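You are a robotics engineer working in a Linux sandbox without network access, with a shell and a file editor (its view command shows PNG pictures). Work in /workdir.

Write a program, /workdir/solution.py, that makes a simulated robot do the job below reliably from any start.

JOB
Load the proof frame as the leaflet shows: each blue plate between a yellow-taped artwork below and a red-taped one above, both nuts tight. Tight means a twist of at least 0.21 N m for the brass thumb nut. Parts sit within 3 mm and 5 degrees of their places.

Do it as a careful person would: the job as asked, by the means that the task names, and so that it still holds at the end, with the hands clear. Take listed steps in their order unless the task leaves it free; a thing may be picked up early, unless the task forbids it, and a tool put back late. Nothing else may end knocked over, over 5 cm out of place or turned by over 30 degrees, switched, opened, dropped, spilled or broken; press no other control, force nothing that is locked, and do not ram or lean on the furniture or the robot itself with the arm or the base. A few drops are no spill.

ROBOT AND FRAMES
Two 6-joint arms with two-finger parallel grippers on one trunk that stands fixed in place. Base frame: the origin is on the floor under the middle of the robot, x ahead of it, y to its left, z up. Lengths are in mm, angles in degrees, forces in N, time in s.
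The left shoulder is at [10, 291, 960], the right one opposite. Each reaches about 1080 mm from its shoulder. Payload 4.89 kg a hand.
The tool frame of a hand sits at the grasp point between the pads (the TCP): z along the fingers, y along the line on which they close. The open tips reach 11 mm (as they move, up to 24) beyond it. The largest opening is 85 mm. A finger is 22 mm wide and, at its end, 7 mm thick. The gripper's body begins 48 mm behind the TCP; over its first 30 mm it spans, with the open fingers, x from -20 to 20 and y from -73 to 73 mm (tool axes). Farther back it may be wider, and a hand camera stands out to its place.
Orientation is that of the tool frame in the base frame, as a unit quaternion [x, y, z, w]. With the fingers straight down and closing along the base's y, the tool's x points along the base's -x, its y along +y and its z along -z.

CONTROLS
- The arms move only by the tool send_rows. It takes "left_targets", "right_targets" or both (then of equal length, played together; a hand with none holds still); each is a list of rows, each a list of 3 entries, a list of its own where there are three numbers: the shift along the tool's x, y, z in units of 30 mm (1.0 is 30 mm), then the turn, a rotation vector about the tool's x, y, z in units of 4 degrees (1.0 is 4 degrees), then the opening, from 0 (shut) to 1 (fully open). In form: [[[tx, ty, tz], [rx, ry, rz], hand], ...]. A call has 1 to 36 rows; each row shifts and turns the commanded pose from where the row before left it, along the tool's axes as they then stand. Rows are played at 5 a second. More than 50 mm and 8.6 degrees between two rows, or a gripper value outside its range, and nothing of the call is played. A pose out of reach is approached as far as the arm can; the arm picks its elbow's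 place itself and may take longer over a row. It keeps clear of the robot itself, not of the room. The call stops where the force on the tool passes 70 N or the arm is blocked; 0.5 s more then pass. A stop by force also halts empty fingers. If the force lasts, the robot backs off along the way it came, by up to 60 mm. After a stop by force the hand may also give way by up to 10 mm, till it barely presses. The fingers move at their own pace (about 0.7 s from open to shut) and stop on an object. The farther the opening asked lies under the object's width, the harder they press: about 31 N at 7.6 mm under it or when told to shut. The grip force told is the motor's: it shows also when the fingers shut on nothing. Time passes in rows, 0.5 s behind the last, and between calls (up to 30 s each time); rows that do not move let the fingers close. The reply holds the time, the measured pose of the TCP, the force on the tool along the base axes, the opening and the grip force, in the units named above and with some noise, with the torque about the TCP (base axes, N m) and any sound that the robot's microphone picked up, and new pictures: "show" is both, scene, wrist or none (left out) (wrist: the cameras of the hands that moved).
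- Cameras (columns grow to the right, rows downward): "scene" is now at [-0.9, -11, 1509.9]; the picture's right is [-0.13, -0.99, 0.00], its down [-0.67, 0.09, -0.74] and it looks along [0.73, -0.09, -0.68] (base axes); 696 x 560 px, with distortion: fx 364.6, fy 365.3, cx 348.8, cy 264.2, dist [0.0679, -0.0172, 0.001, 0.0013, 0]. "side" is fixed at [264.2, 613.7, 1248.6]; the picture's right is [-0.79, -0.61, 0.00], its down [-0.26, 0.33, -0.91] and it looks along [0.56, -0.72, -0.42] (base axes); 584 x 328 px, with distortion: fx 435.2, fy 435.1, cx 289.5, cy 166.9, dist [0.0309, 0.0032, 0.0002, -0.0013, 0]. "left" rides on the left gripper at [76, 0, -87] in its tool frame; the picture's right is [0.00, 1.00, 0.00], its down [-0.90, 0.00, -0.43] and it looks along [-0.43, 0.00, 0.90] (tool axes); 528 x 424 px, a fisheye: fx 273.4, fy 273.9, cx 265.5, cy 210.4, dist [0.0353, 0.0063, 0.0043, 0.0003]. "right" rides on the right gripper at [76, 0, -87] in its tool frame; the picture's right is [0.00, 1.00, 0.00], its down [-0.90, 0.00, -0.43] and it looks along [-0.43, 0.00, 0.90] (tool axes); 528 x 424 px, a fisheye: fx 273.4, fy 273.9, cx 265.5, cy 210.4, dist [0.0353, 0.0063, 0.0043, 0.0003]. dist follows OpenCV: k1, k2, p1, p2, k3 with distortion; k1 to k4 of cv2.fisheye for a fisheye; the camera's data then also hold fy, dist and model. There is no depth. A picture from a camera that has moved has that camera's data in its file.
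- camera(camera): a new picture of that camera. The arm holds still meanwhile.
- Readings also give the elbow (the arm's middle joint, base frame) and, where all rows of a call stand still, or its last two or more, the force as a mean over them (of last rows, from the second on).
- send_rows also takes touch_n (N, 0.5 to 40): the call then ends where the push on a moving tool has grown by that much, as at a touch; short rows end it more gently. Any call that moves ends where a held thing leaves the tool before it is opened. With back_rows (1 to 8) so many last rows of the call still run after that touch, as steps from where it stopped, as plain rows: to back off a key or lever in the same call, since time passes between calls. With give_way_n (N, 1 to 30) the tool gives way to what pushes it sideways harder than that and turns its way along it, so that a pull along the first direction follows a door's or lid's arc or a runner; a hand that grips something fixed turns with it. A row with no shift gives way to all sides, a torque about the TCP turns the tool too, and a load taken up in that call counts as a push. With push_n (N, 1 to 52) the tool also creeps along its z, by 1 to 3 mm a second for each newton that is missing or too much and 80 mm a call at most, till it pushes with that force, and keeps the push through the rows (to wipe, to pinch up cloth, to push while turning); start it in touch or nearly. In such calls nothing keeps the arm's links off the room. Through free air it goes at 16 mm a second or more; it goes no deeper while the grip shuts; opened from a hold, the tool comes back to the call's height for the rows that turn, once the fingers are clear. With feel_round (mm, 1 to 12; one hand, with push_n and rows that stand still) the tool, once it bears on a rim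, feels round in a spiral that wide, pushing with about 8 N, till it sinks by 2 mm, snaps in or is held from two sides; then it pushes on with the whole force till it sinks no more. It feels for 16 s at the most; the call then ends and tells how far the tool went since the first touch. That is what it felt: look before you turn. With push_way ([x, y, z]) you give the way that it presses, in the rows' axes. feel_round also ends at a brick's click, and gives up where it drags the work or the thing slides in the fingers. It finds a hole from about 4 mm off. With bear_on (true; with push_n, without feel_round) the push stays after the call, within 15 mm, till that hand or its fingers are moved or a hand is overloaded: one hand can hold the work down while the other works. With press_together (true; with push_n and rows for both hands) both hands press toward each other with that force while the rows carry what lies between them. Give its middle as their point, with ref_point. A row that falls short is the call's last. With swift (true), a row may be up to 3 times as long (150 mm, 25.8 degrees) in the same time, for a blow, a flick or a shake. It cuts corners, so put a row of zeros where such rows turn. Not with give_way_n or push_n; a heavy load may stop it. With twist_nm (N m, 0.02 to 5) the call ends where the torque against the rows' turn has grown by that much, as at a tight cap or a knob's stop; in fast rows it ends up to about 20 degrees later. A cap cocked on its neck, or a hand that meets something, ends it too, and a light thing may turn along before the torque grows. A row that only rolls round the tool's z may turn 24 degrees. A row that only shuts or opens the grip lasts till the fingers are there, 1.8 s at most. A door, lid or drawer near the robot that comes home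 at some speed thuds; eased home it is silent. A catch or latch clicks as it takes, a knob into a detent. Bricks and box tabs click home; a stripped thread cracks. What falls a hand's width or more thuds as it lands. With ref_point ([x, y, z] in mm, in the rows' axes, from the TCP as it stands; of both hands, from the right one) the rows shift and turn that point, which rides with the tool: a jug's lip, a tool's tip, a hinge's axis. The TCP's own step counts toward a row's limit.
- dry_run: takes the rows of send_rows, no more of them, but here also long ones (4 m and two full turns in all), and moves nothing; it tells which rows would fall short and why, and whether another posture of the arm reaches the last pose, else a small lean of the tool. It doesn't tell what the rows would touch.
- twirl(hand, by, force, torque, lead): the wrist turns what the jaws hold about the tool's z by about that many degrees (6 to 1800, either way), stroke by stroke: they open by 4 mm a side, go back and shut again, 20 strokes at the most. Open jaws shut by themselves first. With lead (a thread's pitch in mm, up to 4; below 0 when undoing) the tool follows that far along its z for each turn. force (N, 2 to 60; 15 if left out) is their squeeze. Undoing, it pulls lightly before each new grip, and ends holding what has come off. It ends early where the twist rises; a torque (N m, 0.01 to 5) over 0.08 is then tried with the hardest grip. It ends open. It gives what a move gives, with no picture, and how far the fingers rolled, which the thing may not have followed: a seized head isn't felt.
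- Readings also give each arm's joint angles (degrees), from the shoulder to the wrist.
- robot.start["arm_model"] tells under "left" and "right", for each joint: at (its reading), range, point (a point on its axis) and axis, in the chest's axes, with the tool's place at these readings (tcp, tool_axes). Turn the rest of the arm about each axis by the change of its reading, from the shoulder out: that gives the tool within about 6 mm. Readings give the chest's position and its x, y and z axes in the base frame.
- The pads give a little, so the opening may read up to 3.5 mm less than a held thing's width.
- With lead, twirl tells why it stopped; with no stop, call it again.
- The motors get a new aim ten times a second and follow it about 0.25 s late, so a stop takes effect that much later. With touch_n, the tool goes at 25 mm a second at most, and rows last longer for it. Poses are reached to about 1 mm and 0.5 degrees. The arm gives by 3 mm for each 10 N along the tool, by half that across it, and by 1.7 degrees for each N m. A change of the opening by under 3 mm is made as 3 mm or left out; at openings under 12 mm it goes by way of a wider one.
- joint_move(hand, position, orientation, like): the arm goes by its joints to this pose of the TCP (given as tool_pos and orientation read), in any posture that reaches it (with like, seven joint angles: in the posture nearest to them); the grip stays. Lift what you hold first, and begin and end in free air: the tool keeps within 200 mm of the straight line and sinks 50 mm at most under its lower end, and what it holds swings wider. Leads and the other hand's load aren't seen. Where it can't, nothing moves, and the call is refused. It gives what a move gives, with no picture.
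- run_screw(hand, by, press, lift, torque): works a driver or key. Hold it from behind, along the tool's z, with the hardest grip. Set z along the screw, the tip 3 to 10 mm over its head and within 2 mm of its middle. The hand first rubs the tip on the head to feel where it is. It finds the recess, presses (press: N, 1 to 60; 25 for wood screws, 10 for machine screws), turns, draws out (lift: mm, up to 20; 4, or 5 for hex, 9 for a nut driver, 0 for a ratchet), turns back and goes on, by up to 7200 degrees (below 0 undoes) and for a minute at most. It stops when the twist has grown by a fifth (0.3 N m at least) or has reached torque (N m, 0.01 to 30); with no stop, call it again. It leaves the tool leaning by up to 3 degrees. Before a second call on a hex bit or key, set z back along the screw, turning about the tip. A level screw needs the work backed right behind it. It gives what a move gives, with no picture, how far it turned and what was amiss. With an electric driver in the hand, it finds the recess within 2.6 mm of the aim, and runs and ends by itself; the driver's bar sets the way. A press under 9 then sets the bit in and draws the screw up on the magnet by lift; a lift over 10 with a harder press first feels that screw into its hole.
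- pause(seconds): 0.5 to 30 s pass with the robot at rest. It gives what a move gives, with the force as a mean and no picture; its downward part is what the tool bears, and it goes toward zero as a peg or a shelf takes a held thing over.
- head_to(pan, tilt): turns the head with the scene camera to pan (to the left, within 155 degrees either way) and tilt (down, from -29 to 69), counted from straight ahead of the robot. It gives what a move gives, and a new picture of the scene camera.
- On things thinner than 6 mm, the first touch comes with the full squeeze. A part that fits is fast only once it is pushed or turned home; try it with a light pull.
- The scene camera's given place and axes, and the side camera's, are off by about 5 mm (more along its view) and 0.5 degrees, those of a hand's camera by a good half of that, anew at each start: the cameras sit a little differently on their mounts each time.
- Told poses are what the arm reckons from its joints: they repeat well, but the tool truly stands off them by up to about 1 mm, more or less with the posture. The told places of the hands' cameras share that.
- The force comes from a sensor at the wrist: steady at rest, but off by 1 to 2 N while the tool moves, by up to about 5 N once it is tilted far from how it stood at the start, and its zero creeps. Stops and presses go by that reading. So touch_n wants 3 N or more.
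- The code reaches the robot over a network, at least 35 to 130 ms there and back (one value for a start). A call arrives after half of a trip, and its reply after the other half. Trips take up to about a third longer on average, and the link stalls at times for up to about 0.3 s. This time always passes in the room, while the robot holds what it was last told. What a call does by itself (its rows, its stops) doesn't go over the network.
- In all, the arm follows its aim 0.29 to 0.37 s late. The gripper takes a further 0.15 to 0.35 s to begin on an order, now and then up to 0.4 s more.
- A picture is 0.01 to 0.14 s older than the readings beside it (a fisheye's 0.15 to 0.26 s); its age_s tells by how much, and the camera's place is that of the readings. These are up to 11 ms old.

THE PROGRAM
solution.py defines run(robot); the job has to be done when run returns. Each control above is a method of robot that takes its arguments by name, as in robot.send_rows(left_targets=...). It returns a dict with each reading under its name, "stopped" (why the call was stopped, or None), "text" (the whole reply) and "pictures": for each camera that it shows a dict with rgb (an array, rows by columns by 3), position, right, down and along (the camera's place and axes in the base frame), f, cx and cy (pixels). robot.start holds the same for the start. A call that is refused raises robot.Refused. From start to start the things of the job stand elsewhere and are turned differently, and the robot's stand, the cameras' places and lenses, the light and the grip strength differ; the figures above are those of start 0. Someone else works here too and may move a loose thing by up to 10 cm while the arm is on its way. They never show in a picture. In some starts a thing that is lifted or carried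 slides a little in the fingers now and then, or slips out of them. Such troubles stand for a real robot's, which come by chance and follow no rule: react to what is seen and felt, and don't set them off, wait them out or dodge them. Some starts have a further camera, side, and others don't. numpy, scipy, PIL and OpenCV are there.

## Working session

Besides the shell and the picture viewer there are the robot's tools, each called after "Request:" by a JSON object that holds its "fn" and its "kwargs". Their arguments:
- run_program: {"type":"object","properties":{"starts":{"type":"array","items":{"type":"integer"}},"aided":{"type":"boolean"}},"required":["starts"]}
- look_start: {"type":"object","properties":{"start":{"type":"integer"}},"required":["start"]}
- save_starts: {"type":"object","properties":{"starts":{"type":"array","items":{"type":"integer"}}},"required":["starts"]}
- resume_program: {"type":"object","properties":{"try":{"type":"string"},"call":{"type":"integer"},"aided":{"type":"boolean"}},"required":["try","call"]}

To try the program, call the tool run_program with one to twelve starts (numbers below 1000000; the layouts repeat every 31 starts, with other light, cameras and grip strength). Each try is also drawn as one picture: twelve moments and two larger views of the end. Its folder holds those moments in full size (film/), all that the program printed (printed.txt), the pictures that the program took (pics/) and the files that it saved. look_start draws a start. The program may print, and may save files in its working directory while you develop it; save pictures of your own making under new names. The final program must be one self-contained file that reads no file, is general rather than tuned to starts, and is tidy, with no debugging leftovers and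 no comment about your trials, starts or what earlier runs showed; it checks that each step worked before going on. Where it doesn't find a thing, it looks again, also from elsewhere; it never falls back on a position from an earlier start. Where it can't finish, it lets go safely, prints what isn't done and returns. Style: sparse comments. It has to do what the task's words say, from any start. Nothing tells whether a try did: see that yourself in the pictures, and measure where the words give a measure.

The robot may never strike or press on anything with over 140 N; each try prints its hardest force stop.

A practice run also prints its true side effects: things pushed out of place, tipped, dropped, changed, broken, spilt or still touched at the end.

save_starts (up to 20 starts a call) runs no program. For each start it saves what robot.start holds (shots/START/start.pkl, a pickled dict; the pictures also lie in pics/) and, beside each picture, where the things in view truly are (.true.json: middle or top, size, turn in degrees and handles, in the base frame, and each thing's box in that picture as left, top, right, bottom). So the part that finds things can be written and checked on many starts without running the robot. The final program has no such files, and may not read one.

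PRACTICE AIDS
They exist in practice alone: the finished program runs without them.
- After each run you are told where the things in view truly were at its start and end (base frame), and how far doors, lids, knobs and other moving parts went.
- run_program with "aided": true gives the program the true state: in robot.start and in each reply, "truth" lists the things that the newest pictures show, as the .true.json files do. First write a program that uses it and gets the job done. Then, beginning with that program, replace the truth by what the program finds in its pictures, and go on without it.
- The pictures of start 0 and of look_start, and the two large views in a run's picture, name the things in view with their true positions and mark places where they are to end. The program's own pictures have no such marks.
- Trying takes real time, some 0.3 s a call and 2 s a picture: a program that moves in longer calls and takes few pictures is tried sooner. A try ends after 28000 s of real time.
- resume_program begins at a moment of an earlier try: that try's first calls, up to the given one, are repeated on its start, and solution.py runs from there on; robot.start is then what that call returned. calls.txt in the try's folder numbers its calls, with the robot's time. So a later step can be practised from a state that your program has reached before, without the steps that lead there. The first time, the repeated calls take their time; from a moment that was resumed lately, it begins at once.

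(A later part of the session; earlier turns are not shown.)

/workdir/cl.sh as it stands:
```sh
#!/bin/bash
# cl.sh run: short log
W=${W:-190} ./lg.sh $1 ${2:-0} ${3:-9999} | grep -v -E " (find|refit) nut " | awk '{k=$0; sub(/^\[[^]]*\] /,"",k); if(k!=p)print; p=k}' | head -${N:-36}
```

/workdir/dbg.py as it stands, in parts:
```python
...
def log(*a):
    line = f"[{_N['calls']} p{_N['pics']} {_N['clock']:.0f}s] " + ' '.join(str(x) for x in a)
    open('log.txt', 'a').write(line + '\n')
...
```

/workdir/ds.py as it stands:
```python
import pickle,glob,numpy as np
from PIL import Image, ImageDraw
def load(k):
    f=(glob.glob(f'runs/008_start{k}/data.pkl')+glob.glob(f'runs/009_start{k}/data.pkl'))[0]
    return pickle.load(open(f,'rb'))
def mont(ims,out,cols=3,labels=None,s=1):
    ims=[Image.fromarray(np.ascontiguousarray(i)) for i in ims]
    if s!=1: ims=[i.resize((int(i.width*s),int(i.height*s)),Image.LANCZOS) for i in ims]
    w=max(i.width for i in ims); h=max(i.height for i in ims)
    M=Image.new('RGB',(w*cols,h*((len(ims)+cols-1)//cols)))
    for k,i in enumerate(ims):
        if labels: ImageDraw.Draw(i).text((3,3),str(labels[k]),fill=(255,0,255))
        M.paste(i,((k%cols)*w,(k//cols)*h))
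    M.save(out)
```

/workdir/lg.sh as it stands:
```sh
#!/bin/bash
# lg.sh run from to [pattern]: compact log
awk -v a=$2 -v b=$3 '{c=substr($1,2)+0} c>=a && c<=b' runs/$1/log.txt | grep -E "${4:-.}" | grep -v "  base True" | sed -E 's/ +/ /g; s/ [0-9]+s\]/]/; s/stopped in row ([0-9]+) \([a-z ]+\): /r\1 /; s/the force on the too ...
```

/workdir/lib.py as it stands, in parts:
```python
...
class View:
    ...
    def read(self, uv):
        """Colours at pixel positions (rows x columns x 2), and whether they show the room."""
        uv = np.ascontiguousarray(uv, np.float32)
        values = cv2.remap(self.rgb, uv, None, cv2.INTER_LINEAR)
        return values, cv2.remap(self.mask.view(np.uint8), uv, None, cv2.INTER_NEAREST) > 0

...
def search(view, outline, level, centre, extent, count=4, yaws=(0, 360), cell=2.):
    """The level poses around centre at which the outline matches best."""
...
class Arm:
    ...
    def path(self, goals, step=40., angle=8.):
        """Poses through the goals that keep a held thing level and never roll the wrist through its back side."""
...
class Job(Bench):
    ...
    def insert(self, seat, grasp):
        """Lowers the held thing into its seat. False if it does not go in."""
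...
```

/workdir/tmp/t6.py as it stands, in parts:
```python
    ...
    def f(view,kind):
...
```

Request:
{"fn": "run_program", "kwargs": {"starts": [20,23]}}

```text
start 20: the program ran to its end; ended at 1166 s after 391 calls; force stops 0; side effects: none; picture: runs/071_start20/film.png
truly, at the start (base frame, mm): proof frame base middle [837.0, -117.0, 771.0], turned -87.0 degrees; yellow-taped lower artwork middle [695.0, 203.0, 755.0], turned -97.0 degrees; red-taped upper artwork middle [1011.0, 189.0, 741.0], turned -96.0 degrees; small blue test plate middle [808.0, 200.0, 754.0], turned -92.0 degrees; register pin middle [700.0, 27.0, 757.0], turned -90.0 degrees; register pin middle [700.0, -18.0, 757.0], turned -90.0 degrees; yellow-taped lower artwork middle [955.0, -493.0, 752.0], turned -85.0 degrees; red-taped upper artwork middle [799.0, -498.0, 755.0], turned -88.0 degrees; small blue test plate middle [699.0, -472.0, 754.0], turned -90.0 degrees; register pin middle [700.0, -63.0, 757.0], turned -90.0 degrees; register pin middle [700.0, -108.0, 757.0], turned -90.0 degrees; orange light meter middle [656.0, -106.0, 750.0], turned 143.0 degrees; clear pressure lid middle [940.0, -150.0, 758.0], turned -90.0 degrees; brass thumb nut middle [728.0, -160.0, 747.0], turned -164.0 degrees; brass thumb nut middle [676.0, -217.0, 747.0], turned -68.0 degrees
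truly, at the end (base frame, mm): proof frame base middle [837.0, -117.0, 771.0], turned -87.0 degrees; yellow-taped lower artwork middle [833.0, -22.0, 770.0], turned -87.0 degrees; red-taped upper artwork middle [832.0, -22.0, 774.0], turned -87.0 degrees; small blue test plate middle [831.0, -22.0, 772.0], turned -87.0 degrees; register pin middle [845.0, 39.0, 770.0], turned -162.0 degrees; register pin middle [851.0, -82.0, 770.0], turned -42.0 degrees; yellow-taped lower artwork middle [843.0, -212.0, 770.0], turned -87.0 degrees; red-taped upper artwork middle [843.0, -212.0, 774.0], turned -87.0 degrees; small blue test plate middle [843.0, -212.0, 772.0], turned -87.0 degrees; register pin middle [855.0, -150.0, 770.0], turned -132.0 degrees; register pin middle [861.0, -272.0, 770.0], turned -12.0 degrees; orange light meter middle [838.0, -117.0, 763.0], turned 55.0 degrees; clear pressure lid middle [838.0, -117.0, 780.0], turned -87.0 degrees; brass thumb nut middle [827.0, 65.0, 792.0], turned -177.0 degrees; brass thumb nut middle [847.0, -299.0, 792.0], turned -83.0 degrees; red mesh tin middle [755.0, 690.0, 749.0], turned -90.0 degrees
Trying again: something is in the way of the fingers
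The frame is loaded and both nuts are tight.

start 23: the program ran to its end; ended at 1240 s after 422 calls; force stops 0; side effects: none; picture: runs/071_start23/film.png
truly, at the start (base frame, mm): proof frame base middle [862.0, -118.0, 771.0], turned -88.0 degrees; yellow-taped lower artwork middle [755.0, 215.0, 755.0], turned -92.0 degrees; red-taped upper artwork middle [1051.0, 215.0, 741.0], turned -98.0 degrees; small blue test plate middle [856.0, 218.0, 754.0], turned -94.0 degrees; register pin middle [750.0, 77.0, 757.0], turned -90.0 degrees; register pin middle [750.0, 32.0, 757.0], turned -90.0 degrees; yellow-taped lower artwork middle [935.0, -418.0, 755.0], turned -96.0 degrees; red-taped upper artwork middle [852.0, -416.0, 755.0], turned -90.0 degrees; small blue test plate middle [776.0, -456.0, 754.0], turned -89.0 degrees; register pin middle [750.0, -13.0, 757.0], turned -90.0 degrees; register pin middle [750.0, -58.0, 757.0], turned -90.0 degrees; orange light meter middle [699.0, -318.0, 750.0], turned -50.0 degrees; clear pressure lid middle [990.0, -100.0, 758.0], turned -90.0 degrees; brass thumb nut middle [765.0, -106.0, 747.0], turned 10.0 degrees; brass thumb nut middle [712.0, -207.0, 747.0], turned -74.0 degrees
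truly, at the end (base frame, mm): proof frame base middle [862.0, -120.0, 771.0], turned -87.0 degrees; yellow-taped lower artwork middle [858.0, -25.0, 770.0], turned -87.0 degrees; red-taped upper artwork middle [858.0, -24.0, 774.0], turned -87.0 degrees; small blue test plate middle [858.0, -24.0, 772.0], turned -87.0 degrees; register pin middle [871.0, 37.0, 770.0], turned 167.0 degrees; register pin middle [877.0, -85.0, 770.0], turned -42.0 degrees; yellow-taped lower artwork middle [865.0, -214.0, 770.0], turned -87.0 degrees; red-taped upper artwork middle [866.0, -214.0, 774.0], turned -87.0 degrees; small blue test plate middle [866.0, -214.0, 772.0], turned -87.0 degrees; register pin middle [879.0, -153.0, 770.0], turned -132.0 degrees; register pin middle [885.0, -275.0, 770.0], turned 168.0 degrees; orange light meter middle [861.0, -120.0, 763.0], turned -136.0 degrees; clear pressure lid middle [862.0, -121.0, 780.0], turned -87.0 degrees; brass thumb nut middle [854.0, 62.0, 792.0], turned 33.0 degrees; brass thumb nut middle [870.0, -302.0, 792.0], turned -85.0 degrees
Trying again: the right arm stopped in row 2 (right hand): the held thing left the tool; the commanded pose is now the measured one
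Trying again: the right arm stopped in row 3 (right hand): the held thing left the tool; the commanded pose is now the measured one
The frame is loaded and both nuts are tight.
```

```bash
cd /workdir; grep -n "== bring" runs/071_start20/log.txt | head -20; N=60 ./cl.sh 071_start20 125 260 | cut -c1-200
```

```text
17:[38 p18 85s] == bring meter
32:[51 p21 112s] == bring meter
44:[71 p25 154s] == bring pin
54:[88 p29 203s] == bring pin
64:[105 p33 236s] == bring pin
75:[123 p37 273s] == bring pin
85:[141 p41 315s] == bring yellow
110:[180 p50 433s] == bring yellow
125:[200 p54 471s] == bring blue
140:[220 p58 507s] == bring blue
155:[241 p62 548s] == bring red
174:[270 p67 618s] == bring red
189:[291 p71 659s] == bring lid
200:[312 p76 700s] == bring nut
211:[331 p80 739s] == bring nut
[125 p38] refit holder [700.4 -40 740.4] y89.9 t0 d [0 0.2 0 ] [ 0 0 -0.1] 0.99
[125 p38] plan pin [700.5 27.5 740.4] y89.9 t0 -> right c22 [701.2 27.5 783.4] y0 l[ 2 0] o25 hold[ 0.6 0 43 ] goal [845.5 39.4 753.4] y-72 t0 end [845.7 38.8 796.4] y-72 l[ 0.6 -1.9]
[130 p38] weight pin 0.5
[132 p39] took pin op 8.1 hold [ 0.5 0 42.4]
[138 p40] {'touch_n': 4.5} [845.5, 38.5, 796] F [-0.1, 0.6, 1.5] op 8.1 r16 touch
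[138 p40] insert True err [ 0.5 -0.4 0.2] [-0.2 -0.2 0.2]
[141 p41] lies_right pin True [ 0.3 -0.3 0.2]
[141 p41] == bring yellow
[141 p41] plan yellow [ 954.8 -493.8 751 ] y-84.8 t18 -> right c92 [ 957.1 -489.3 767.8] y97 l[ 4.5 30.6] o70 hold[-4.8 -2.6 16.7] goal [ 910.3 -486 754.4] y-90.1 t0 end [ 907.7 -481.2 771.1
[144 p42] refit yellow [ 954.6 -493.3 751.4] y-84.7 t18.4 d [-0.5 -0.3 0.4] [-0.4 0.2 0.1] 1.0
[149 p44] refit yellow [ 954.4 -493.4 751.7] y-84.7 t18.4 d [-0.4 -0.6 0.5] [-0.5 -0.1 0 ] 0.99
[149 p44] PUSH yellow [ 954.4 -493.4 751.7] y-84.7 t18.4 -> right [ 978.9 -563.5 766 ] y95 l[-3.5 37.8] goal [ 952.3 -442.7 740.4] y-70.2 t0.0
[153 p44] {'touch_n': 3} [979.5, -562.6, 765.8] F [-0.1, -1.2, 0.6] op 0 r9 touch
[158 p45] refit yellow [ 939.1 -442 766.7] y-53.8 t39.5 d [ -5.1 -12.2 26.3] [33.9 20.4 10.7] 0.18
[162 p47] refit yellow [ 949.2 -445.1 741.1] y-61.9 t9.9 d [ 1.2 -3.7 0.7] [-6.8 7.2 8.7] 0.0
[162 p47] find yellow ['[ 972.9 -431.5 740.3] y-86.3 t0.3 s1.00']
[162 p47] find yellow ['[ 972.9 -431.1 740 ] y-86.2 t0.4 s1.00']
[162 p47] refit yellow [ 972.9 -431.3 740.7] y-86.3 t0.1 d [-0.2 0 0.5] [0 0.2 0 ] 1.0
[162 p47] refit yellow [ 972.9 -431.3 740.7] y-86.3 t0.1 d [ 0.1 0 0.7] [ 0.2 -0.4 -0.1] 1.0
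[162 p47] plan yellow [ 972.9 -431.3 740.7] y-86.3 t0.1 -> right c64 [ 972.1 -418.8 762.5] y94 l[-1 16] o70 hold[-12.5 0 21.8] goal [ 910.3 -486 754.4] y-90.1 t0 end [ 910.3 -473.6 776.2] y9
[166 p47] {'touch_n': 3} [972.5, -420, 758.8] F [-0.3, -0.1, 0.8] op 70.4 r9 touch
[169 p47] weight yellow 1.0
[171 p48] refit yellow [ 972.5 -431.4 770.6] y-85.5 t0.4 d [ 0.1 -0.1 0.1] [0.1 0.2 0.4] 1.0
[171 p48] took yellow op 56.1 hold [-12.4 0.2 21.6]
[175 p49] refit yellow [ 843.4 -212 803.7] y-87 t0.6 d [0 0 0] [ 0.2 -0.1 0 ] 0.99
[177 p49] {'touch_n': 4.5} [842.2, -200.6, 791.5] F [0.2, -0.1, 1.1] op 56.1 r16 touch
[177 p49] insert True err [ 0.5 -0.3 0.5] [0.2 0.1 0 ]
[180 p50] refit yellow [ 842.8 -212.5 769.6] y-87 t0.5 d [0.6 0.1 0.1] [-0.4 0.3 0 ] 1.0
[180 p50] lies_right yellow True [0.6 0.1 0.1]
[180 p50] == bring yellow
[180 p50] plan yellow [695.6 203 754.3] y-97.1 t1.1 -> right c27 [694.7 196 767.5] y83 l[0 0] o70 hold[ 6.9 0.2 13.3] goal [832.7 -22.1 769.4] y-87 t0 end [833.3 -29 782.7] y93 l[1 0.5]
[183 p51] refit yellow [696 203 754.5] y-97.3 t0.9 d [-0.1 0.4 0.3] [-0.2 -0.1 -0.2] 1.0
[183 p51] plan yellow [696 203 754.5] y-97.3 t0.9 -> right c26 [695.1 196.1 767.9] y83 l[0 0] o70 hold[ 6.9 0.2 13.4] goal [832.7 -22.1 769.4] y-87 t0 end [833.2 -29 782.8] y93 l[0.8 0.4]
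[189 p51] weight yellow 0.5
[191 p52] refit yellow [696.1 202.6 784.4] y-97.3 t0.2 d [ 0.2 -0.2 0 ] [-0.6 -0.5 0 ] 1.0
[191 p52] took yellow op 56.1 hold [ 6.3 0.2 12.8]
[195 p53] refit yellow [832.2 -22.4 805.4] y-86.8 t0 d [0.1 0 0.2] [ 0.1 -0.1 0 ] 1.0
[197 p53] {'touch_n': 4.5} [833.2, -28.5, 782.4] F [-0.2, 0.3, 1.2] op 56.1 r17 touch
[197 p53] insert True err [ 0.1 -0.1 0.3] [0.1 0.1 0.2]
[200 p54] refit yellow [833 -21.4 769.2] y-86.8 t0.5 d [-0.5 0.6 -0.2] [0.2 0.4 0.2] 1.0
[200 p54] lies_right yellow True [-0.5 0.6 -0.2]
[200 p54] == bring blue
[200 p54] plan blue [ 699.5 -472.7 752.3] y-90.1 t1 -> right c39 [ 699.5 -468.3 768.3] y90 l[ 0 16] o70 hold[-4.2 0.1 16 ] goal [ 842.5 -211.7 772.4] y-87 t0 end [ 842.3 -207.6 788.4] y93 l[
[203 p55] refit blue [ 699.3 -472.1 754.3] y-90.2 t0.8 d [-0.6 -0.2 2 ] [-1 1.4 0 ] 1.0
[203 p55] plan blue [ 699.3 -472.1 754.3] y-90.2 t0.8 -> right c40 [ 699.3 -467.7 770 ] y90 l[ 0 16] o70 hold[-4.5 -0.2 15.7] goal [ 842.5 -211.7 772.4] y-87 t0 end [ 842.1 -207.3 788.1] y93
[209 p55] weight blue 0.9
[211 p56] refit blue [ 698.2 -472.8 784.1] y-90 t0.8 d [ 0.9 -0.2 0 ] [ 1.3 -0.3 0.2] 1.0
[211 p56] took blue op 56.1 hold [-5.1 0.4 16 ]
[215 p57] refit blue [ 842.7 -211.6 806.2] y-87 t0.5 d [-0.1 0 0.2] [-0.2 -0.2 0 ] 1.0
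[217 p57] {'touch_n': 4.5} [843.3, -206.9, 792.4] F [-0.1, 0.4, 0.3] op 56.1 r15 touch
[217 p57] insert True err [0.2 0.7 4.1] [ 0 0.1 -0.1]
[220 p58] refit blue [ 843.4 -211.4 772.7] y-87.1 t0.8 d [-0.5 0.5 0.3] [ 0.8 0.1 -0.1] 0.83
[220 p58] lies_right blue True [-0.5 0.5 0.3]
[220 p58] == bring blue
[220 p58] plan blue [807.2 200.3 754.9] y-92.5 t1.5 -> left c34 [806.9 193.3 768.1] y-92 l[0 0] o70 hold[ 7.1 -0.3 13.1] goal [833 -22.2 772.4] y-87 t0 end [833.1 -29.3 785.6] y-87 l[-1.3 -0
[224 p59] refit blue [806.8 200.7 752 ] y-92.5 t0.3 d [-0.4 -0.4 -0.7] [ 1.5 0.2 -0.1] 1.0
[224 p59] plan blue [806.8 200.7 752 ] y-92.5 t0.3 -> left c25 [806.4 193.7 765.8] y-93 l[0 0] o70 hold[ 7.1 0 13.7] goal [833 -22.2 770.2] y-87 t0 end [833.4 -29.2 784 ] y-87 l[ 0.2 -0.3]
[230 p59] weight blue 1.2
[232 p60] refit blue [807 200.7 782.1] y-92.5 t0.5 d [0 0.1 0.2] [ 0.1 0 -0.1] 0.93
[232 p60] refit blue [807 200.7 782.1] y-92.5 t0.5 d [0 0.1 0.2] [ 0.1 0 -0.1] 0.92
```

```bash
cd /workdir; sed -n 120,200p runs/070_start20/calls.txt | cut -c1-150; ls runs/070_start20/pics | wc -l
```

```text
120 276.8 s send_rows
121 278.3 s send_rows
122 278.4 s camera
123 280.0 s send_rows
124 284.2 s send_rows
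125 286.4 s send_rows
126 288.0 s send_rows
127 288.1 s camera
128 306.0 s send_rows
129 306.2 s camera
130 310.0 s send_rows
131 310.1 s camera
132 316.5 s send_rows
133 316.6 s camera
134 334.0 s send_rows
135 337.1 s send_rows
136 339.4 s send_rows
137 341.8 s send_rows
138 345.1 s send_rows
139 346.1 s send_rows
140 347.3 s send_rows
141 352.7 s send_rows
142 352.8 s camera
143 356.7 s send_rows
144 356.8 s camera
145 363.2 s send_rows
146 363.3 s camera
147 377.0 s send_rows
148 377.1 s camera
149 381.6 s send_rows
150 381.7 s camera
151 397.5 s send_rows
152 397.6 s camera
153 401.7 s send_rows
154 401.8 s camera
155 408.2 s send_rows
156 408.3 s camera
157 416.8 s send_rows
158 416.9 s camera
159 420.7 s send_rows
160 420.8 s camera
161 437.3 s send_rows
162 437.4 s camera
163 441.4 s send_rows
164 441.5 s camera
165 447.9 s send_rows
166 448.0 s camera
167 455.1 s send_rows
168 455.2 s camera
169 459.2 s send_rows
170 459.3 s camera
171 472.0 s send_rows
172 472.1 s camera
173 476.1 s send_rows
174 476.2 s camera
175 482.6 s send_rows
176 482.7 s camera
177 489.8 s send_rows
178 489.9 s camera
179 493.6 s send_rows
180 493.9 s camera
181 507.2 s send_rows
182 507.3 s camera
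183 511.3 s send_rows
184 511.4 s camera
185 517.9 s send_rows
186 518.0 s camera
187 525.2 s send_rows
188 525.3 s camera
189 529.0 s send_rows
190 529.1 s camera
191 544.5 s send_rows
192 544.6 s camera
193 548.6 s send_rows
194 548.8 s camera
195 555.2 s send_rows
196 555.3 s camera
197 563.6 s send_rows
198 563.7 s camera
199 567.5 s send_rows
200 567.6 s camera
250
```

```bash
cd /workdir; ls runs/070_start20/pics | sed -n 70,95p; python - <<'E'
import sys; sys.path.insert(0,'.')
import ds, glob
from PIL import Image
import numpy as np
fs=sorted(glob.glob('runs/070_start20/pics/*.png'))
n=[int(l.split()[0]) for l in open('runs/070_start20/calls.txt') if 'camera' in l or 'head' in l]
print(len(fs),len(n)); k=len(fs)-len(n)
sel=[fs[n.index(c)+k] for c in (129,131,133,142,144,146)]
print(sel)
ds.mont([np.array(Image.open(f).convert('RGB')) for f in sel],'tmp/m.png',3,[f[-14:] for f in sel],s=1)
E
```

```text
120_right.png
128_right.json
128_right.png
131_right.json
131_right.png
137_right.json
137_right.png
139_right.json
139_right.png
147_right.json
147_right.png
152_right.json
152_right.png
157_right.json
157_right.png
160_right.json
160_right.png
162_right.json
162_right.png
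164_right.json
164_right.png
175_right.json
175_right.png
177_right.json
177_right.png
179_right.json
125 121
['runs/070_start20/pics/160_right.png', 'runs/070_start20/pics/162_right.png', 'runs/070_start20/pics/164_right.png', 'runs/070_start20/pics/175_right.png', 'runs/070_start20/pics/177_right.png', 'runs/070_start20/pics/179_right.png']
```

View /workdir/tmp/m.png

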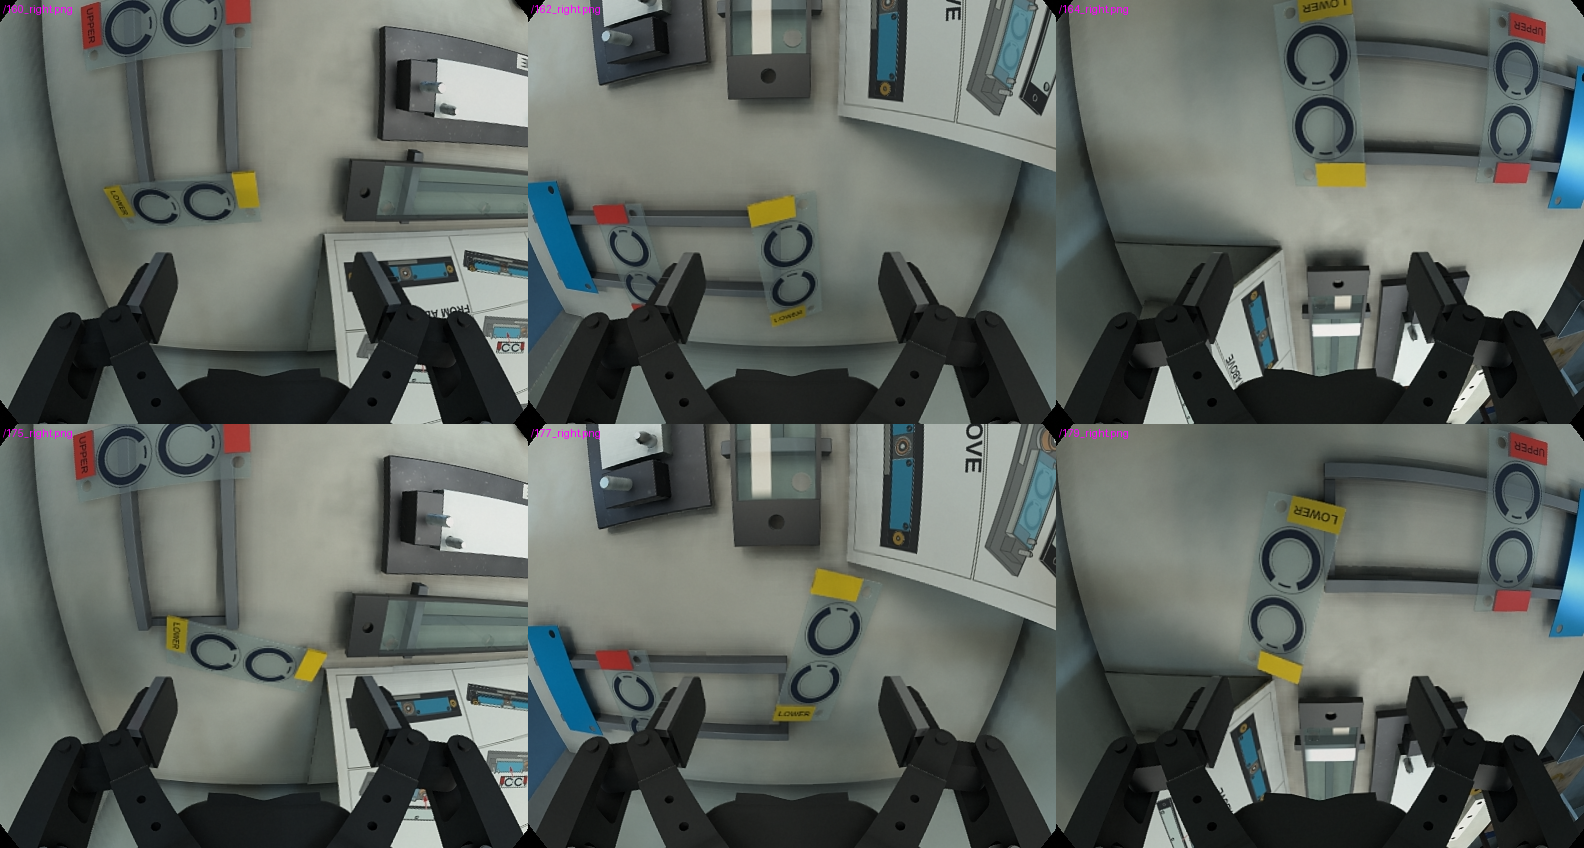

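```bash
cd /workdir; grep -n "== bring\|TROUBLE" runs/071_start23/log.txt | cut -c1-100 | tail -14; L=$(grep "== bring lid" runs/071_start23/log.txt | head -1 | sed 's/\[//; s/ .*//'); N=50 ./cl.sh 071_start23 $L 9999 | cut -c1-200; awk '{print $1,$2,$4}' runs/070_start23/calls.txt | sed -n 262,310p | tr '\n' ';'
```

```text
64:[112 p34 246s] == bring pin
75:[131 p38 290s] == bring yellow
90:[151 p42 322s] == bring yellow
105:[172 p46 361s] == bring blue
114:[184 p48 379s] TROUBLE the right arm stopped in row 2 (right hand): the held thing left the tool
123:[190 p50 391s] == bring blue
138:[210 p54 432s] == bring blue
153:[231 p58 471s] == bring red
178:[278 p65 635s] == bring red
193:[299 p69 672s] == bring lid
201:[311 p71 701s] TROUBLE the right arm stopped in row 3 (right hand): the held thing left the tool
206:[317 p73 712s] == bring lid
217:[339 p78 785s] == bring nut
231:[360 p83 819s] == bring nut
[299 p69] refit red [ 863.5 -213.1 771.9] y-88.2 t0.5 d [-0.4 -0.9 0.2] [-0.5 0.1 0 ] 1.0
[299 p69] lies_right red True [-0.4 -0.9 0.2]
[299 p69] == bring lid
[299 p69] plan lid [989.8 -99.9 752.7] y90 t0 -> right c77 [ 988.2 -105.7 766.5] y-88 l[ -8.1 -30.1] o71 hold[-5.7 0 13.9] goal [ 861.4 -118.5 774.7] y-88.2 t0 end [ 861.3 -112.8 788.7] y92 
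[303 p71] refit lid [ 990.8 -100.2 751.8] y90.1 t0.5 d [-0.3 -1 -0.9] [-0.4 -0.3 0.1] 0.8
[303 p71] plan lid [990.2 -99.5 752.7] y-90.1 t0 -> right c75 [ 988.6 -105.3 766.5] y-88 l[ -8.2 -30.1] o71 hold[ 5.7 0 13.9] goal [ 861.6 -118.4 774.7] y-88.2 t0 end [ 861.8 -124.2 788.7] y
[307 p71] {'touch_n': 3} [989.5, -102.7, 764.8] F [1.9, 1.8, 1.9] op 70.8 r7 touch
[310 p71] weight lid 2.7
[311 p71] {} [988.7, -104.5, 797.3] F [1.1, 1.8, 0.5] op 46 r3 the held thing left the tool
[311 p71] TROUBLE the right arm r3 the held thing left the tool
[311 p71] RECOVER
[315 p72] find base ['[ 861.3 -118.4 738.7] y-88.3 t0 s0.53', '[ 863.6 -196 738.7] y-88.3 t0 s0.32', '[ 862 -148.7 738.7] y91.7 t0 s0.29', '[860.3 -88.1 738.7] y91.7 t0 s0.28']
[315 p72] find_base [ 861.3 -118.4 738.7] y-88.3 t0.0
[317 p73] find lid ['[994 -98.1 751.6] y90.5 t0.5 s0.80']
[317 p73] == bring lid
[317 p73] plan lid [994 -98.1 751.6] y90.5 t0.5 -> right c122 [ 991.4 -110.9 772.8] y-86 l[ -7.1 -40.2] o71 hold[-12.9 0 21.4] goal [750.3 -45.1 752.7] y90.1 t0 end [750.3 -58 774.1] y-90 l[
[321 p75] refit lid [993.6 -98.7 752.3] y90.7 t0.1 d [-0.6 0.4 0.7] [ 0.4 -0.3 0.2] 0.8
[321 p75] plan lid [993.3 -98.5 752.7] y-89.3 t0 -> right c95 [ 991.5 -111.8 769.1] y-86 l[ -7 -40.2] o71 hold[13.3 0 16.6] goal [ 861.3 -118.3 774.7] y-88.2 t0 end [ 861.8 -131.6 791.3] y-8
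[326 p75] weight lid 2.0
[328 p76] took lid op 56.5 hold [13.1 0 15.9]
[334 p77] {'touch_n': 4.5} [861.9, -131.7, 795.1] F [1.9, 1.8, 1.5] op 56.5 r16 touch
[335 p77] insert True err [-2.7 0.7 0.1] [ 1.7 -0.6 2.3]
[339 p78] lies_right lid True [ 0.7 1.2 -0.4]
[339 p78] == bring nut
[339 p78] SWEEP ('nut',)
[341 p79] plan nut [ 711.6 -206.5 738.7] y0 t0 -> right c0 [ 711.6 -206.5 766.2] y0 l[0 0] o46 hold[ 0 0 27.5] goal [ 866.4 -300.3 791.2] y1.8 t0 end [ 866.4 -300.3 818.7] y2 l[0 0]
[344 p80] plan nut [ 711.3 -207.3 738.7] y0 t0 -> right c0 [ 711.3 -207.3 766.2] y0 l[0 0] o46 hold[ 0 0 27.5] goal [ 866.4 -300.3 791.2] y1.8 t0 end [ 866.4 -300.3 818.7] y2 l[0 0]
[350 p80] weight nut 0.6
[352 p81] took nut op 27.9 hold [ 0.4 0 27.9]
[357 p82] {'touch_n': 4.5} [870.1, -301.8, 817.9] F [0.1, 0.7, 0.6] op 27.9 r17 touch
[357 p82] insert True err [ 3.4 -1.7 -1.2] [-0.1 -0.2 0.5]
[360 p83] lies_right nut True [ 0.1 -0.1 0 ]
[360 p83] == bring nut
[360 p83] plan nut [ 765.2 -105.9 738.7] y0 t0 -> left c7 [ 765.2 -105.9 766.2] y-30 l[0 0] o46 hold[ 0 0 27.5] goal [853.9 61.9 791.2] y2.5 t0 end [853.9 61.9 818.7] y3 l[0 0]
[364 p84] plan nut [ 765.2 -106.4 741.1] y0 t0 -> left c1 [ 765.2 -106.4 768.6] y-30 l[0 0] o46 hold[ 0 0 27.5] goal [853.9 61.9 793.6] y2.5 t0 end [853.9 61.9 821.1] y3 l[0 0]
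[370 p84] weight nut 0.6
[372 p85] took nut op 28.3 hold [ 0.3 0 26.8]
[377 p86] {'touch_n': 4.5} [853.9, 61.8, 821.9] F [-1.1, -0.4, 1.7] op 27.9 r15 touch
[377 p86] insert True err [-0.4 -0.1 1.5] [ 0 0.2 -0.2]
[380 p87] lies_right nut True [-0.5 -0.8 0 ]
[380 p87] == tighten [-182 0 52.5]
[382 p88] nut gap 7.4
[385 p88] twirl {'hand': 'left', 'by': 1080, 'lead': 1.25, 'torque': 0.2} [853.4, 61.7, 817.9] F [-0.6, -0.7, 1.1] op 42.4 None 1070.0
[386 p88] twirl {'hand': 'left', 'by': 1080, 'lead': 1.25, 'torque': 0.2} [853.4, 61.6, 815.5] F [-0.4, -0.8, 1] op 42.4 None 900.0
[387 p88] twirl {'hand': 'left', 'by': 1080, 'lead': 1.25, 'torque': 0.2} [853.5, 62, 815.3] F [-0.6, -1.1, 0.7] op 42.4 the twist at the wrist rose to the torque asked for 182.0
[390 p88] {'twist_nm': 0.29} [853.7, 62.1, 815] F [-0.4, -0.2, 1] op 27.9 r3 the torque grew by the amount asked
[391 p88] wrench 0.24 True z 815.0
[394 p88] {'twist_nm': 0.38} [853.8, 62.1, 815] F [-0.7, -0.9, 1.5] op 27.9 r3 the torque grew by the amount asked
[395 p88] wrench 0.35 True z 815.0
[398 p89] nut gap 0.1
262 602.0 send_rows;263 602.9 send_rows;264 605.6 send_rows;265 608.0 send_rows;266 610.1 send_rows;267 611.7 send_rows;268 612.9 send_rows;269 613.0 camera;270 614.5 send_rows;271 616.8 send_rows;272 618.1 send_rows;273 618.1 camera;274 619.7 send_rows;275 623.5 send_rows;276 625.3 send_rows;277 626.7 send_rows;278 626.8 camera;279 631.4 send_rows;280 631.4 camera;281 633.7 send_rows;282 633.8 camera;283 637.9 send_rows;284 640.9 send_rows;285 643.3 send_rows;286 645.5 send_rows;287 651.1 send_rows;288 652.8 send_rows;289 654.5 send_rows;290 656.3 send_rows;291 658.3 send_rows;292 659.4 send_rows;293 663.8 send_rows;294 663.9 camera;295 666.5 send_rows;296 666.5 camera;297 680.8 send_rows;298 680.9 camera;299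 683.1 send_rows;300 683.2 camera;301 686.2 send_rows;302 686.2 camera;303 689.2 send_rows;304 689.3 camera;305 707.1 send_rows;306 707.1 camera;307 709.4 send_rows;308 709.5 camera;309 712.5 send_rows;310 712.6 camera;
```

```bash
cd /workdir; cat tmp/cover.py; cat rv.py; cat tmp/cfg.py; cat inject.py
```

```text
import sys; sys.path.insert(0,'.'); sys.path.insert(0,'tmp')
from t_plan import *
np.set_printoptions(precision=0,suppress=True)
def free(j,thing):
    P=block_points(thing.blocks())
    if P[:,0].min()<j.front+5 or P[:,1].min()<j.wall-215 or P[:,0].max()>j.front+600: return False
    r=Relief([t for t in j.things() if t is not thing and t.kind!='leaflet'],740,0,3)
    if r.tight[r.cells(np.vstack(top_points(thing)))].max()>740: return False
    return not ((P[:,0]>j.front+355)&(np.abs(P[:,1]-(j.wall+265))<220)).any()
def stage(j,kind):
    for k in SEATS:
        if k==kind: break
        j.seated+=[(k,s) for s in SEATS[k]]; j.loose=[t for t in j.loose if t.kind!=k]
    j.stage=kind
def run(j,thing):
    out=[]; j.wanted=thing; want=thing; seat=max(j.open_seats(thing.kind),key=lambda s:(j.base.T@s)[1,3]*np.sign((thing.T-j.base.T)[1,3]))
    for _ in range(14):
        s=seat if thing is want else j.open_seats(thing.kind)[0]
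        g=j.plan(thing,s)
        if not g:
            try: thing=j.in_the_way(thing,s); out.append('clear:'+thing.kind); continue
            except Trouble:
                if 'm0' in out: return False,out
                out.append('m0'); continue
        j.arm=j.arms[g.hand]
        if isinstance(g,Push): out.append(('drag' if g.presses else 'push')+f'{g.goal[:2,3]}'); thing.T=g.goal
        elif thing is want and apart(g.goal,j.base.T@seat)<1: return True,out
        else: out.append('relay'); thing.T=g.goal; thing=want
    return False,out
def case(mode,seed):
    rng=np.random.default_rng(seed); k=int(rng.integers(16)); j=world(k)
    if rng.random()<.25: j.base.T=j.base.T@flat(0,0,0,180)
    kind=rng.choice({'art':['yellow','red'],'round':['meter','nut'],'blue':['blue']}[mode]); stage(j,kind)
    thing=j.known(kind)[rng.integers(len(j.known(kind)))]; T0=thing.T
    if mode=='art':
        side=np.sign(T0[1,3]-j.base.T[1,3]); T0=flat(j.front+315+rng.uniform(35,85),j.wall+265+335*side+rng.uniform(-35,35),740,-90+rng.uniform(-30,30))
    for _ in range(300):
        a=rng.uniform(0,2*np.pi); d=rng.uniform(30,100 if mode!='blue' else 150)
        thing.T=flat(T0[0,3]+d*np.cos(a),T0[1,3]+d*np.sin(a),740,yaw_of(T0)+rng.uniform(-15,15))
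        if free(j,thing): return k,j,thing
    return k,j,None
if __name__=='__main__':
    mode=sys.argv[1]
    for seed in (range(int(sys.argv[2]),int(sys.argv[3])) if sys.argv[2]!='-' else map(int,sys.argv[3:])):
        k,j,thing=case(mode,seed)
        if thing is None: continue
        d=f'{seed} L{k} lid{j.front+315:.0f},{j.wall+265:.0f} {thing.kind} {thing.T[:2,3]} y{yaw_of(thing.T):.0f}'; t0=time.time(); ok,out=run(j,thing)
        print('OK  ' if ok else 'FAIL',d,' '.join(out),f'{time.time()-t0:.0f}s',flush=True)
"""load views of a run: V=views('runs/016_start0'); V[p] -> View"""
import glob,json,pickle,numpy as np
from PIL import Image
from lib import *
class Views:
    def __init__(s,run):
        s.files=[f for f in sorted(glob.glob(run+'/pics/*.png'),key=lambda f:int(f.split('/')[-1].split('_')[0])) if '/000_' not in f]; s.meta={}
        with open(run+'/views.pkl','rb') as f:
            while True:
                try: m=pickle.load(f); s.meta[m[0]]=m
                except EOFError: break
        s.files=s.files[len(s.files)-max(s.meta):] if len(s.files)>max(s.meta) else s.files
    def rgb(s,p): return np.array(Image.open(s.files[p-1]).convert('RGB'))
    def __getitem__(s,p):
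        d=json.load(open(s.files[p-1][:-3]+'json')); d['rgb']=s.rgb(p)
        if p not in s.meta: return View(d)
        m=s.meta[p]; return View(d,m[2],m[3],m[4])
if __name__=='__main__':
    import sys,ds
    V=Views(sys.argv[1]); ps=[int(a) for a in sys.argv[2:]]
    ds.mont([V.rgb(p) for p in ps],'tmp/m.png',min(3,len(ps)),ps,s=1 if len(ps)<=4 else .8)

_SEED = 2; _CHANCE = {'yellow': .8, 'blue': .8, 'red': .8, 'lid': 1}; _KINDS = ('meter', 'pin', 'yellow', 'blue', 'red', 'lid')

# test harness: lets held things fall
_rng = None; _TAKES = collections.Counter(); _ARMED = [None]
_take0 = Job.take
def _take(self, thing, seat):
    global _rng
    if _rng is None: _rng = np.random.default_rng(int(self.base.T[0, 3] * 10 + self.base.T[1, 3]) + _SEED)
    key = thing.kind, len(self.open_seats(thing.kind)); _ARMED[0] = None
    drop = _TAKES[key] == 0 and _rng.random() < _CHANCE.get(thing.kind, 0)
    _TAKES[key] += 1
    _take0(self, thing, seat)
    if drop: _ARMED[0] = 'lift' if _rng.random() < .15 else 'carry'
Job.take = _take
_move0 = Arm.move
def _move(self, *goals, step=40., rest=0, **options):
    if _ARMED[0] and self.held:
        way = self.path(goals, step); far = apart(way[-1], self.aim) > 40
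        if far or _ARMED[0] == 'lift':
            k = int(_rng.uniform(0, len(way) - .5)) if _ARMED[0] == 'carry' else 0
            _ARMED[0] = None; way = (way + [way[-1]] * 4)[:k + 4]; asked = self.asked
            self.play(way, [asked] * k + [min(85, self.opening + 20)] * 4); self.grip(0, 5)
            log('INJECTED DROP', self.held.kind, self.T[:3, 3])
            raise Trouble('dropped')
    return _move0(self, *goals, step=step, rest=rest, **options)
Arm.move = _move
if _KINDS:
    for _k in list(SEATS):
        if _k not in _KINDS: SEATS[_k] = []
    Job.slack_nuts = lambda s: []
```

```bash
cd /workdir; python - <<'E'
import glob,re
rows=[]
for f in sorted(glob.glob('runs/0[4-7]*/log.txt')):
    L=open(f).read().split('\n')
    if any('INJECTED' in l for l in L): continue
    idx=[i for i,l in enumerate(L) if '== bring lid' in l]
    for i in idx[:1]:
        seg=[]
        for l in L[i+1:]:
            if '== ' in l: break
            seg.append(l)
        pl=[l for l in seg if 'plan lid' in l]
        if not pl: continue
        m=re.search(r'plan lid (\[.*?\]).*-> (\w+) c(\d+) \[.*?\] y(-?\d+) l(\[.*?\])',pl[-1])
        tr=[l.split('TROUBLE')[1][-35:] for l in seg if 'TROUBLE' in l]
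        p=[float(x) for x in m.group(1)[1:-1].split()]
        rows.append((round(p[0],-1),round(p[1],-1),int(m.group(3)),f[5:-8],m.group(2),m.group(5),tr))
import collections
for r in sorted(rows):
    if r[2]>30 or r[6]: print(*r)
print(collections.Counter((r[0],r[1]) for r in rows))
E
cat t_plan.py | head -50
```

```text
750.0 -280.0 51 043_start15 right [-15.   -0.6] []
870.0 -180.0 88 041_start14 right [-0. -0.] []
910.0 -120.0 56 063_start127 right [-0. -0.] []
940.0 -150.0 15 059_start93 right [-0. -6.] ['manded pose is now the measured one']
940.0 -100.0 26 062_start127 right [ -0. -16.] [' the lid is not in its seat']
990.0 -200.0 49 065_start161 right [-9. -4.] []
990.0 -200.0 50 059_start99 right [-9. -4.] []
990.0 -200.0 50 062_start130 right [-9. -4.] []
990.0 -200.0 50 066_start192 right [-9. -4.] []
990.0 -100.0 75 066_start195 right [ -8.2 -30.1] []
990.0 -100.0 75 071_start23 right [ -8.2 -30.1] ['manded pose is now the measured one']
990.0 -100.0 76 064_start133 right [ -8.3 -30.1] []
990.0 -100.0 78 065_start164 right [ -8.1 -30.1] []
990.0 -100.0 79 059_start102 right [ -8.  -30.1] []
Counter({(940.0, -150.0): 30, (940.0, -100.0): 8, (940.0, -200.0): 8, (990.0, -100.0): 5, (940.0, -250.0): 5, (990.0, -200.0): 4, (870.0, -180.0): 1, (750.0, -280.0): 1, (910.0, -120.0): 1})
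from dv import *
import time,types
KEY={'yellow':'yellow','red':'red-t','blue':'blue','nut':'nut','meter':'meter','lid':'lid'}
def world(k,tr=None):
    from fake import Fake
    j=Job(Fake(0)); tr=tr or alltruth(k)
    b=[t for t in tr if 'base' in t['name']][0]; lid=[t for t in tr if 'lid' in t['name']][0]['centre']
    j.base=Thing('base',flat(*b['centre'][:2],740,b['yaw'])); j.holder=Thing('holder',flat(lid[0]-240,lid[1]+110,740,90))
    st=flat(*lid[:2],740,-90); j.wall=lid[1]-265; j.front=lid[0]-315
    j.fixtures=[j.holder,Thing('stand',st),Thing('leaflet',st@LEAFLET_BEHIND_STAND)]+[Thing('rack',flat(lid[0]-135,lid[1]+335*s,740)) for s in (-1,1)]
    j.loose=[Thing('pin',j.holder.T@pose((x,0,0))) for x in SOCKETS]
    for kind,key in KEY.items():
        for t in tr:
            if key in t['name']:
                c=np.array(t['centre'],float); T=flat(*c,t['yaw']); tilt=t.get('tilt',0)
                if tilt>15: T=T@pose(R=turn([-tilt,0,0]))
                elif tilt>3:
                    ry=lid[1]+335*np.sign(c[1]-lid[1]); T=T@pose(R=turn([0,tilt*np.sign(ry-c[1]),0]))
                T=T@pose((0,0,-SIZE[kind][2]/2))
                if tilt<=3: T[2,3]=754 if T[2,3]>748 else 740
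                j.loose.append(Thing(kind,T))
    return j
def desc(g,thing):
    y,l=yaw_and_lean(g.tool); y2,l2=yaw_and_lean(g.goal@g.hold)
    return f"{g.hand[0].upper()}{g.cost:.0f}[y{y:.0f} l{l[0]:.0f},{l[1]:.0f} x{g.hold[0,3]:.0f} o{g.opening:.0f}]"
def sim(j,verbose=True):
    out=[];bad=0
    for kind in SEATS:
        seats=list(SEATS[kind]); o=[]; j.stage=kind
        for _ in range(14):
            if not seats: break
            end=max if j.arm.hand=='left' else min
            thing=end(j.known(kind),key=lambda t:t.T[1,3]); seat=end(seats,key=lambda s:(j.base.T@s)[1,3])
            g=j.plan(thing,seat)
            if not g: o.append(f'FAIL{thing.T[:3,3].round()}'); j.loose.remove(thing); seats=[s for s in seats if s is not seat]; continue
            if isinstance(g,Push): o.append(f'PUSH{g.hand[0]}[{thing.T[:2,3].round()} {yaw_of(thing.T):.0f}->{g.goal[:2,3].round()} {yaw_of(g.goal):.0f}]'); thing.T=g.goal
            elif apart(g.goal,j.base.T@seat)<1: j.loose.remove(thing); j.seated.append((kind,seat)); seats=[s for s in seats if s is not seat]; o.append(desc(g,thing) if g.cost>50 else g.hand[0].upper())
            else: o.append('relay'+desc(g,thing)+f'->{g.goal[:2,3].round()}'); thing.T=g.goal
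            j.arm=j.arms[g.hand]
        out.append(kind+' '+' '.join(o))
    return ' | '.join(out)
if __name__=='__main__':
    for k in map(int,sys.argv[1:]):
        t0=time.time(); j=world(abs(k)%100); j.base.T=j.base.T@flat(0,0,0,180*(k>=100)); print(k,sim(j),round(time.time()-t0))
```

Request:
{"fn": "run_program", "kwargs": {"starts": [28,29,30]}}

```text
start 28: the program ran to its end; ended at 1063 s after 362 calls; force stops 0; side effects: none; picture: runs/072_start28/film.png
truly, at the start (base frame, mm): proof frame base middle [806.0, -230.0, 771.0], turned -92.0 degrees; yellow-taped lower artwork middle [709.0, 157.0, 755.0], turned -90.0 degrees; red-taped upper artwork middle [890.0, 147.0, 755.0], turned -91.0 degrees; small blue test plate middle [815.0, 150.0, 754.0], turned -92.0 degrees; register pin middle [700.0, -23.0, 757.0], turned -90.0 degrees; register pin middle [700.0, -68.0, 757.0], turned -90.0 degrees; yellow-taped lower artwork middle [1015.0, -506.0, 741.0], turned -94.0 degrees; red-taped upper artwork middle [821.0, -551.0, 755.0], turned -85.0 degrees; small blue test plate middle [701.0, -554.0, 754.0], turned -84.0 degrees; register pin middle [700.0, -113.0, 757.0], turned -90.0 degrees; register pin middle [700.0, -158.0, 757.0], turned -90.0 degrees; orange light meter middle [650.0, -120.0, 750.0], turned -5.0 degrees; clear pressure lid middle [940.0, -200.0, 758.0], turned -90.0 degrees; brass thumb nut middle [672.0, -239.0, 747.0], turned -108.0 degrees; brass thumb nut middle [675.0, -324.0, 747.0], turned -97.0 degrees
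truly, at the end (base frame, mm): proof frame base middle [805.0, -230.0, 771.0], turned -92.0 degrees; yellow-taped lower artwork middle [808.0, -135.0, 770.0], turned -92.0 degrees; red-taped upper artwork middle [808.0, -135.0, 774.0], turned -92.0 degrees; small blue test plate middle [809.0, -136.0, 772.0], turned -92.0 degrees; register pin middle [826.0, -75.0, 770.0], turned -2.0 degrees; register pin middle [822.0, -197.0, 770.0], turned -47.0 degrees; yellow-taped lower artwork middle [802.0, -325.0, 770.0], turned -92.0 degrees; red-taped upper artwork middle [802.0, -324.0, 774.0], turned -92.0 degrees; small blue test plate middle [802.0, -325.0, 772.0], turned -92.0 degrees; register pin middle [820.0, -265.0, 770.0], turned -137.0 degrees; register pin middle [816.0, -386.0, 770.0], turned -17.0 degrees; orange light meter middle [805.0, -230.0, 763.0], turned 83.0 degrees; clear pressure lid middle [805.0, -230.0, 780.0], turned -92.0 degrees; brass thumb nut middle [811.0, -48.0, 792.0], turned -123.0 degrees; brass thumb nut middle [799.0, -412.0, 792.0], turned -115.0 degrees; red mesh tin middle [755.0, 640.0, 749.0], turned -90.0 degrees
The frame is loaded and both nuts are tight.

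start 29: the program ran to its end; ended at 1561 s after 501 calls; force stops 0; side effects: none; picture: runs/072_start29/film.png
truly, at the start (base frame, mm): proof frame base middle [828.0, -189.0, 771.0], turned 87.0 degrees; yellow-taped lower artwork middle [698.0, 206.0, 755.0], turned -103.0 degrees; red-taped upper artwork middle [987.0, 177.0, 741.0], turned -107.0 degrees; small blue test plate middle [802.0, 185.0, 754.0], turned -90.0 degrees; register pin middle [700.0, 27.0, 757.0], turned -90.0 degrees; register pin middle [700.0, -18.0, 757.0], turned -90.0 degrees; yellow-taped lower artwork middle [959.0, -496.0, 752.0], turned -79.0 degrees; red-taped upper artwork middle [805.0, -485.0, 755.0], turned -90.0 degrees; small blue test plate middle [674.0, -464.0, 754.0], turned -93.0 degrees; register pin middle [700.0, -63.0, 757.0], turned -90.0 degrees; register pin middle [700.0, -108.0, 757.0], turned -90.0 degrees; orange light meter middle [738.0, -58.0, 750.0], turned -180.0 degrees; clear pressure lid middle [940.0, -150.0, 758.0], turned -90.0 degrees; brass thumb nut middle [706.0, -216.0, 747.0], turned 134.0 degrees; brass thumb nut middle [699.0, -352.0, 747.0], turned 7.0 degrees
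truly, at the end (base frame, mm): proof frame base middle [828.0, -189.0, 771.0], turned 87.0 degrees; yellow-taped lower artwork middle [833.0, -94.0, 770.0], turned 87.0 degrees; red-taped upper artwork middle [833.0, -94.0, 774.0], turned 88.0 degrees; small blue test plate middle [832.0, -94.0, 772.0], turned 88.0 degrees; register pin middle [819.0, -32.0, 770.0], turned -2.0 degrees; register pin middle [814.0, -154.0, 770.0], turned -122.0 degrees; yellow-taped lower artwork middle [824.0, -284.0, 770.0], turned 87.0 degrees; red-taped upper artwork middle [824.0, -284.0, 774.0], turned 87.0 degrees; small blue test plate middle [824.0, -284.0, 772.0], turned 87.0 degrees; register pin middle [810.0, -222.0, 770.0], turned -48.0 degrees; register pin middle [805.0, -344.0, 770.0], turned -168.0 degrees; orange light meter middle [828.0, -189.0, 763.0], turned -93.0 degrees; clear pressure lid middle [828.0, -189.0, 780.0], turned 88.0 degrees; brass thumb nut middle [836.0, -7.0, 792.0], turned 116.0 degrees; brass thumb nut middle [820.0, -371.0, 792.0], turned -10.0 degrees; red mesh tin middle [755.0, 690.0, 749.0], turned -90.0 degrees
Trying again: the right arm stopped in row 1 (right hand): the held thing left the tool; the commanded pose is now the measured one
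Trying again: the grip missed the yellow-taped artwork
Trying again: the grip missed the yellow-taped artwork
Trying again: something is in the way of the fingers
Trying again: something is in the way of the fingers
Trying again: the grip missed the red-taped artwork
The frame is loaded and both nuts are tight.

start 30: the program ran to its end; ended at 1052 s after 374 calls; force stops 0; side effects: none; picture: runs/072_start30/film.png
truly, at the start (base frame, mm): proof frame base middle [808.0, -145.0, 771.0], turned -87.0 degrees; yellow-taped lower artwork middle [683.0, 170.0, 755.0], turned -94.0 degrees; red-taped upper artwork middle [904.0, 170.0, 755.0], turned -92.0 degrees; small blue test plate middle [788.0, 167.0, 754.0], turned -90.0 degrees; register pin middle [700.0, 27.0, 757.0], turned -90.0 degrees; register pin middle [700.0, -18.0, 757.0], turned -90.0 degrees; yellow-taped lower artwork middle [1004.0, -455.0, 741.0], turned -85.0 degrees; red-taped upper artwork middle [848.0, -504.0, 755.0], turned -87.0 degrees; small blue test plate middle [729.0, -504.0, 754.0], turned -91.0 degrees; register pin middle [700.0, -63.0, 757.0], turned -90.0 degrees; register pin middle [700.0, -108.0, 757.0], turned -90.0 degrees; orange light meter middle [668.0, -162.0, 750.0], turned -140.0 degrees; clear pressure lid middle [940.0, -150.0, 758.0], turned -90.0 degrees; brass thumb nut middle [701.0, -269.0, 747.0], turned -76.0 degrees; brass thumb nut middle [679.0, -351.0, 747.0], turned -95.0 degrees; proof frame leaflet middle [1086.0, -150.0, 873.0], turned -90.0 degrees
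truly, at the end (base frame, mm): proof frame base middle [808.0, -145.0, 771.0], turned -87.0 degrees; yellow-taped lower artwork middle [803.0, -51.0, 770.0], turned -87.0 degrees; red-taped upper artwork middle [802.0, -50.0, 774.0], turned -87.0 degrees; small blue test plate middle [802.0, -50.0, 772.0], turned -87.0 degrees; register pin middle [815.0, 12.0, 770.0], turned 163.0 degrees; register pin middle [822.0, -110.0, 770.0], turned -42.0 degrees; yellow-taped lower artwork middle [814.0, -239.0, 770.0], turned -87.0 degrees; red-taped upper artwork middle [814.0, -240.0, 774.0], turned -87.0 degrees; small blue test plate middle [814.0, -240.0, 772.0], turned -87.0 degrees; register pin middle [826.0, -178.0, 770.0], turned -132.0 degrees; register pin middle [832.0, -300.0, 770.0], turned 3.0 degrees; orange light meter middle [808.0, -145.0, 763.0], turned 134.0 degrees; clear pressure lid middle [809.0, -145.0, 780.0], turned -87.0 degrees; brass thumb nut middle [798.0, 37.0, 792.0], turned -86.0 degrees; brass thumb nut middle [818.0, -326.0, 792.0], turned -117.0 degrees; red mesh tin middle [755.0, 690.0, 749.0], turned -90.0 degrees
Trying again: the right arm stopped in row 3 (right hand): the held thing left the tool; the commanded pose is now the measured one
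The frame is loaded and both nuts are tight.
```

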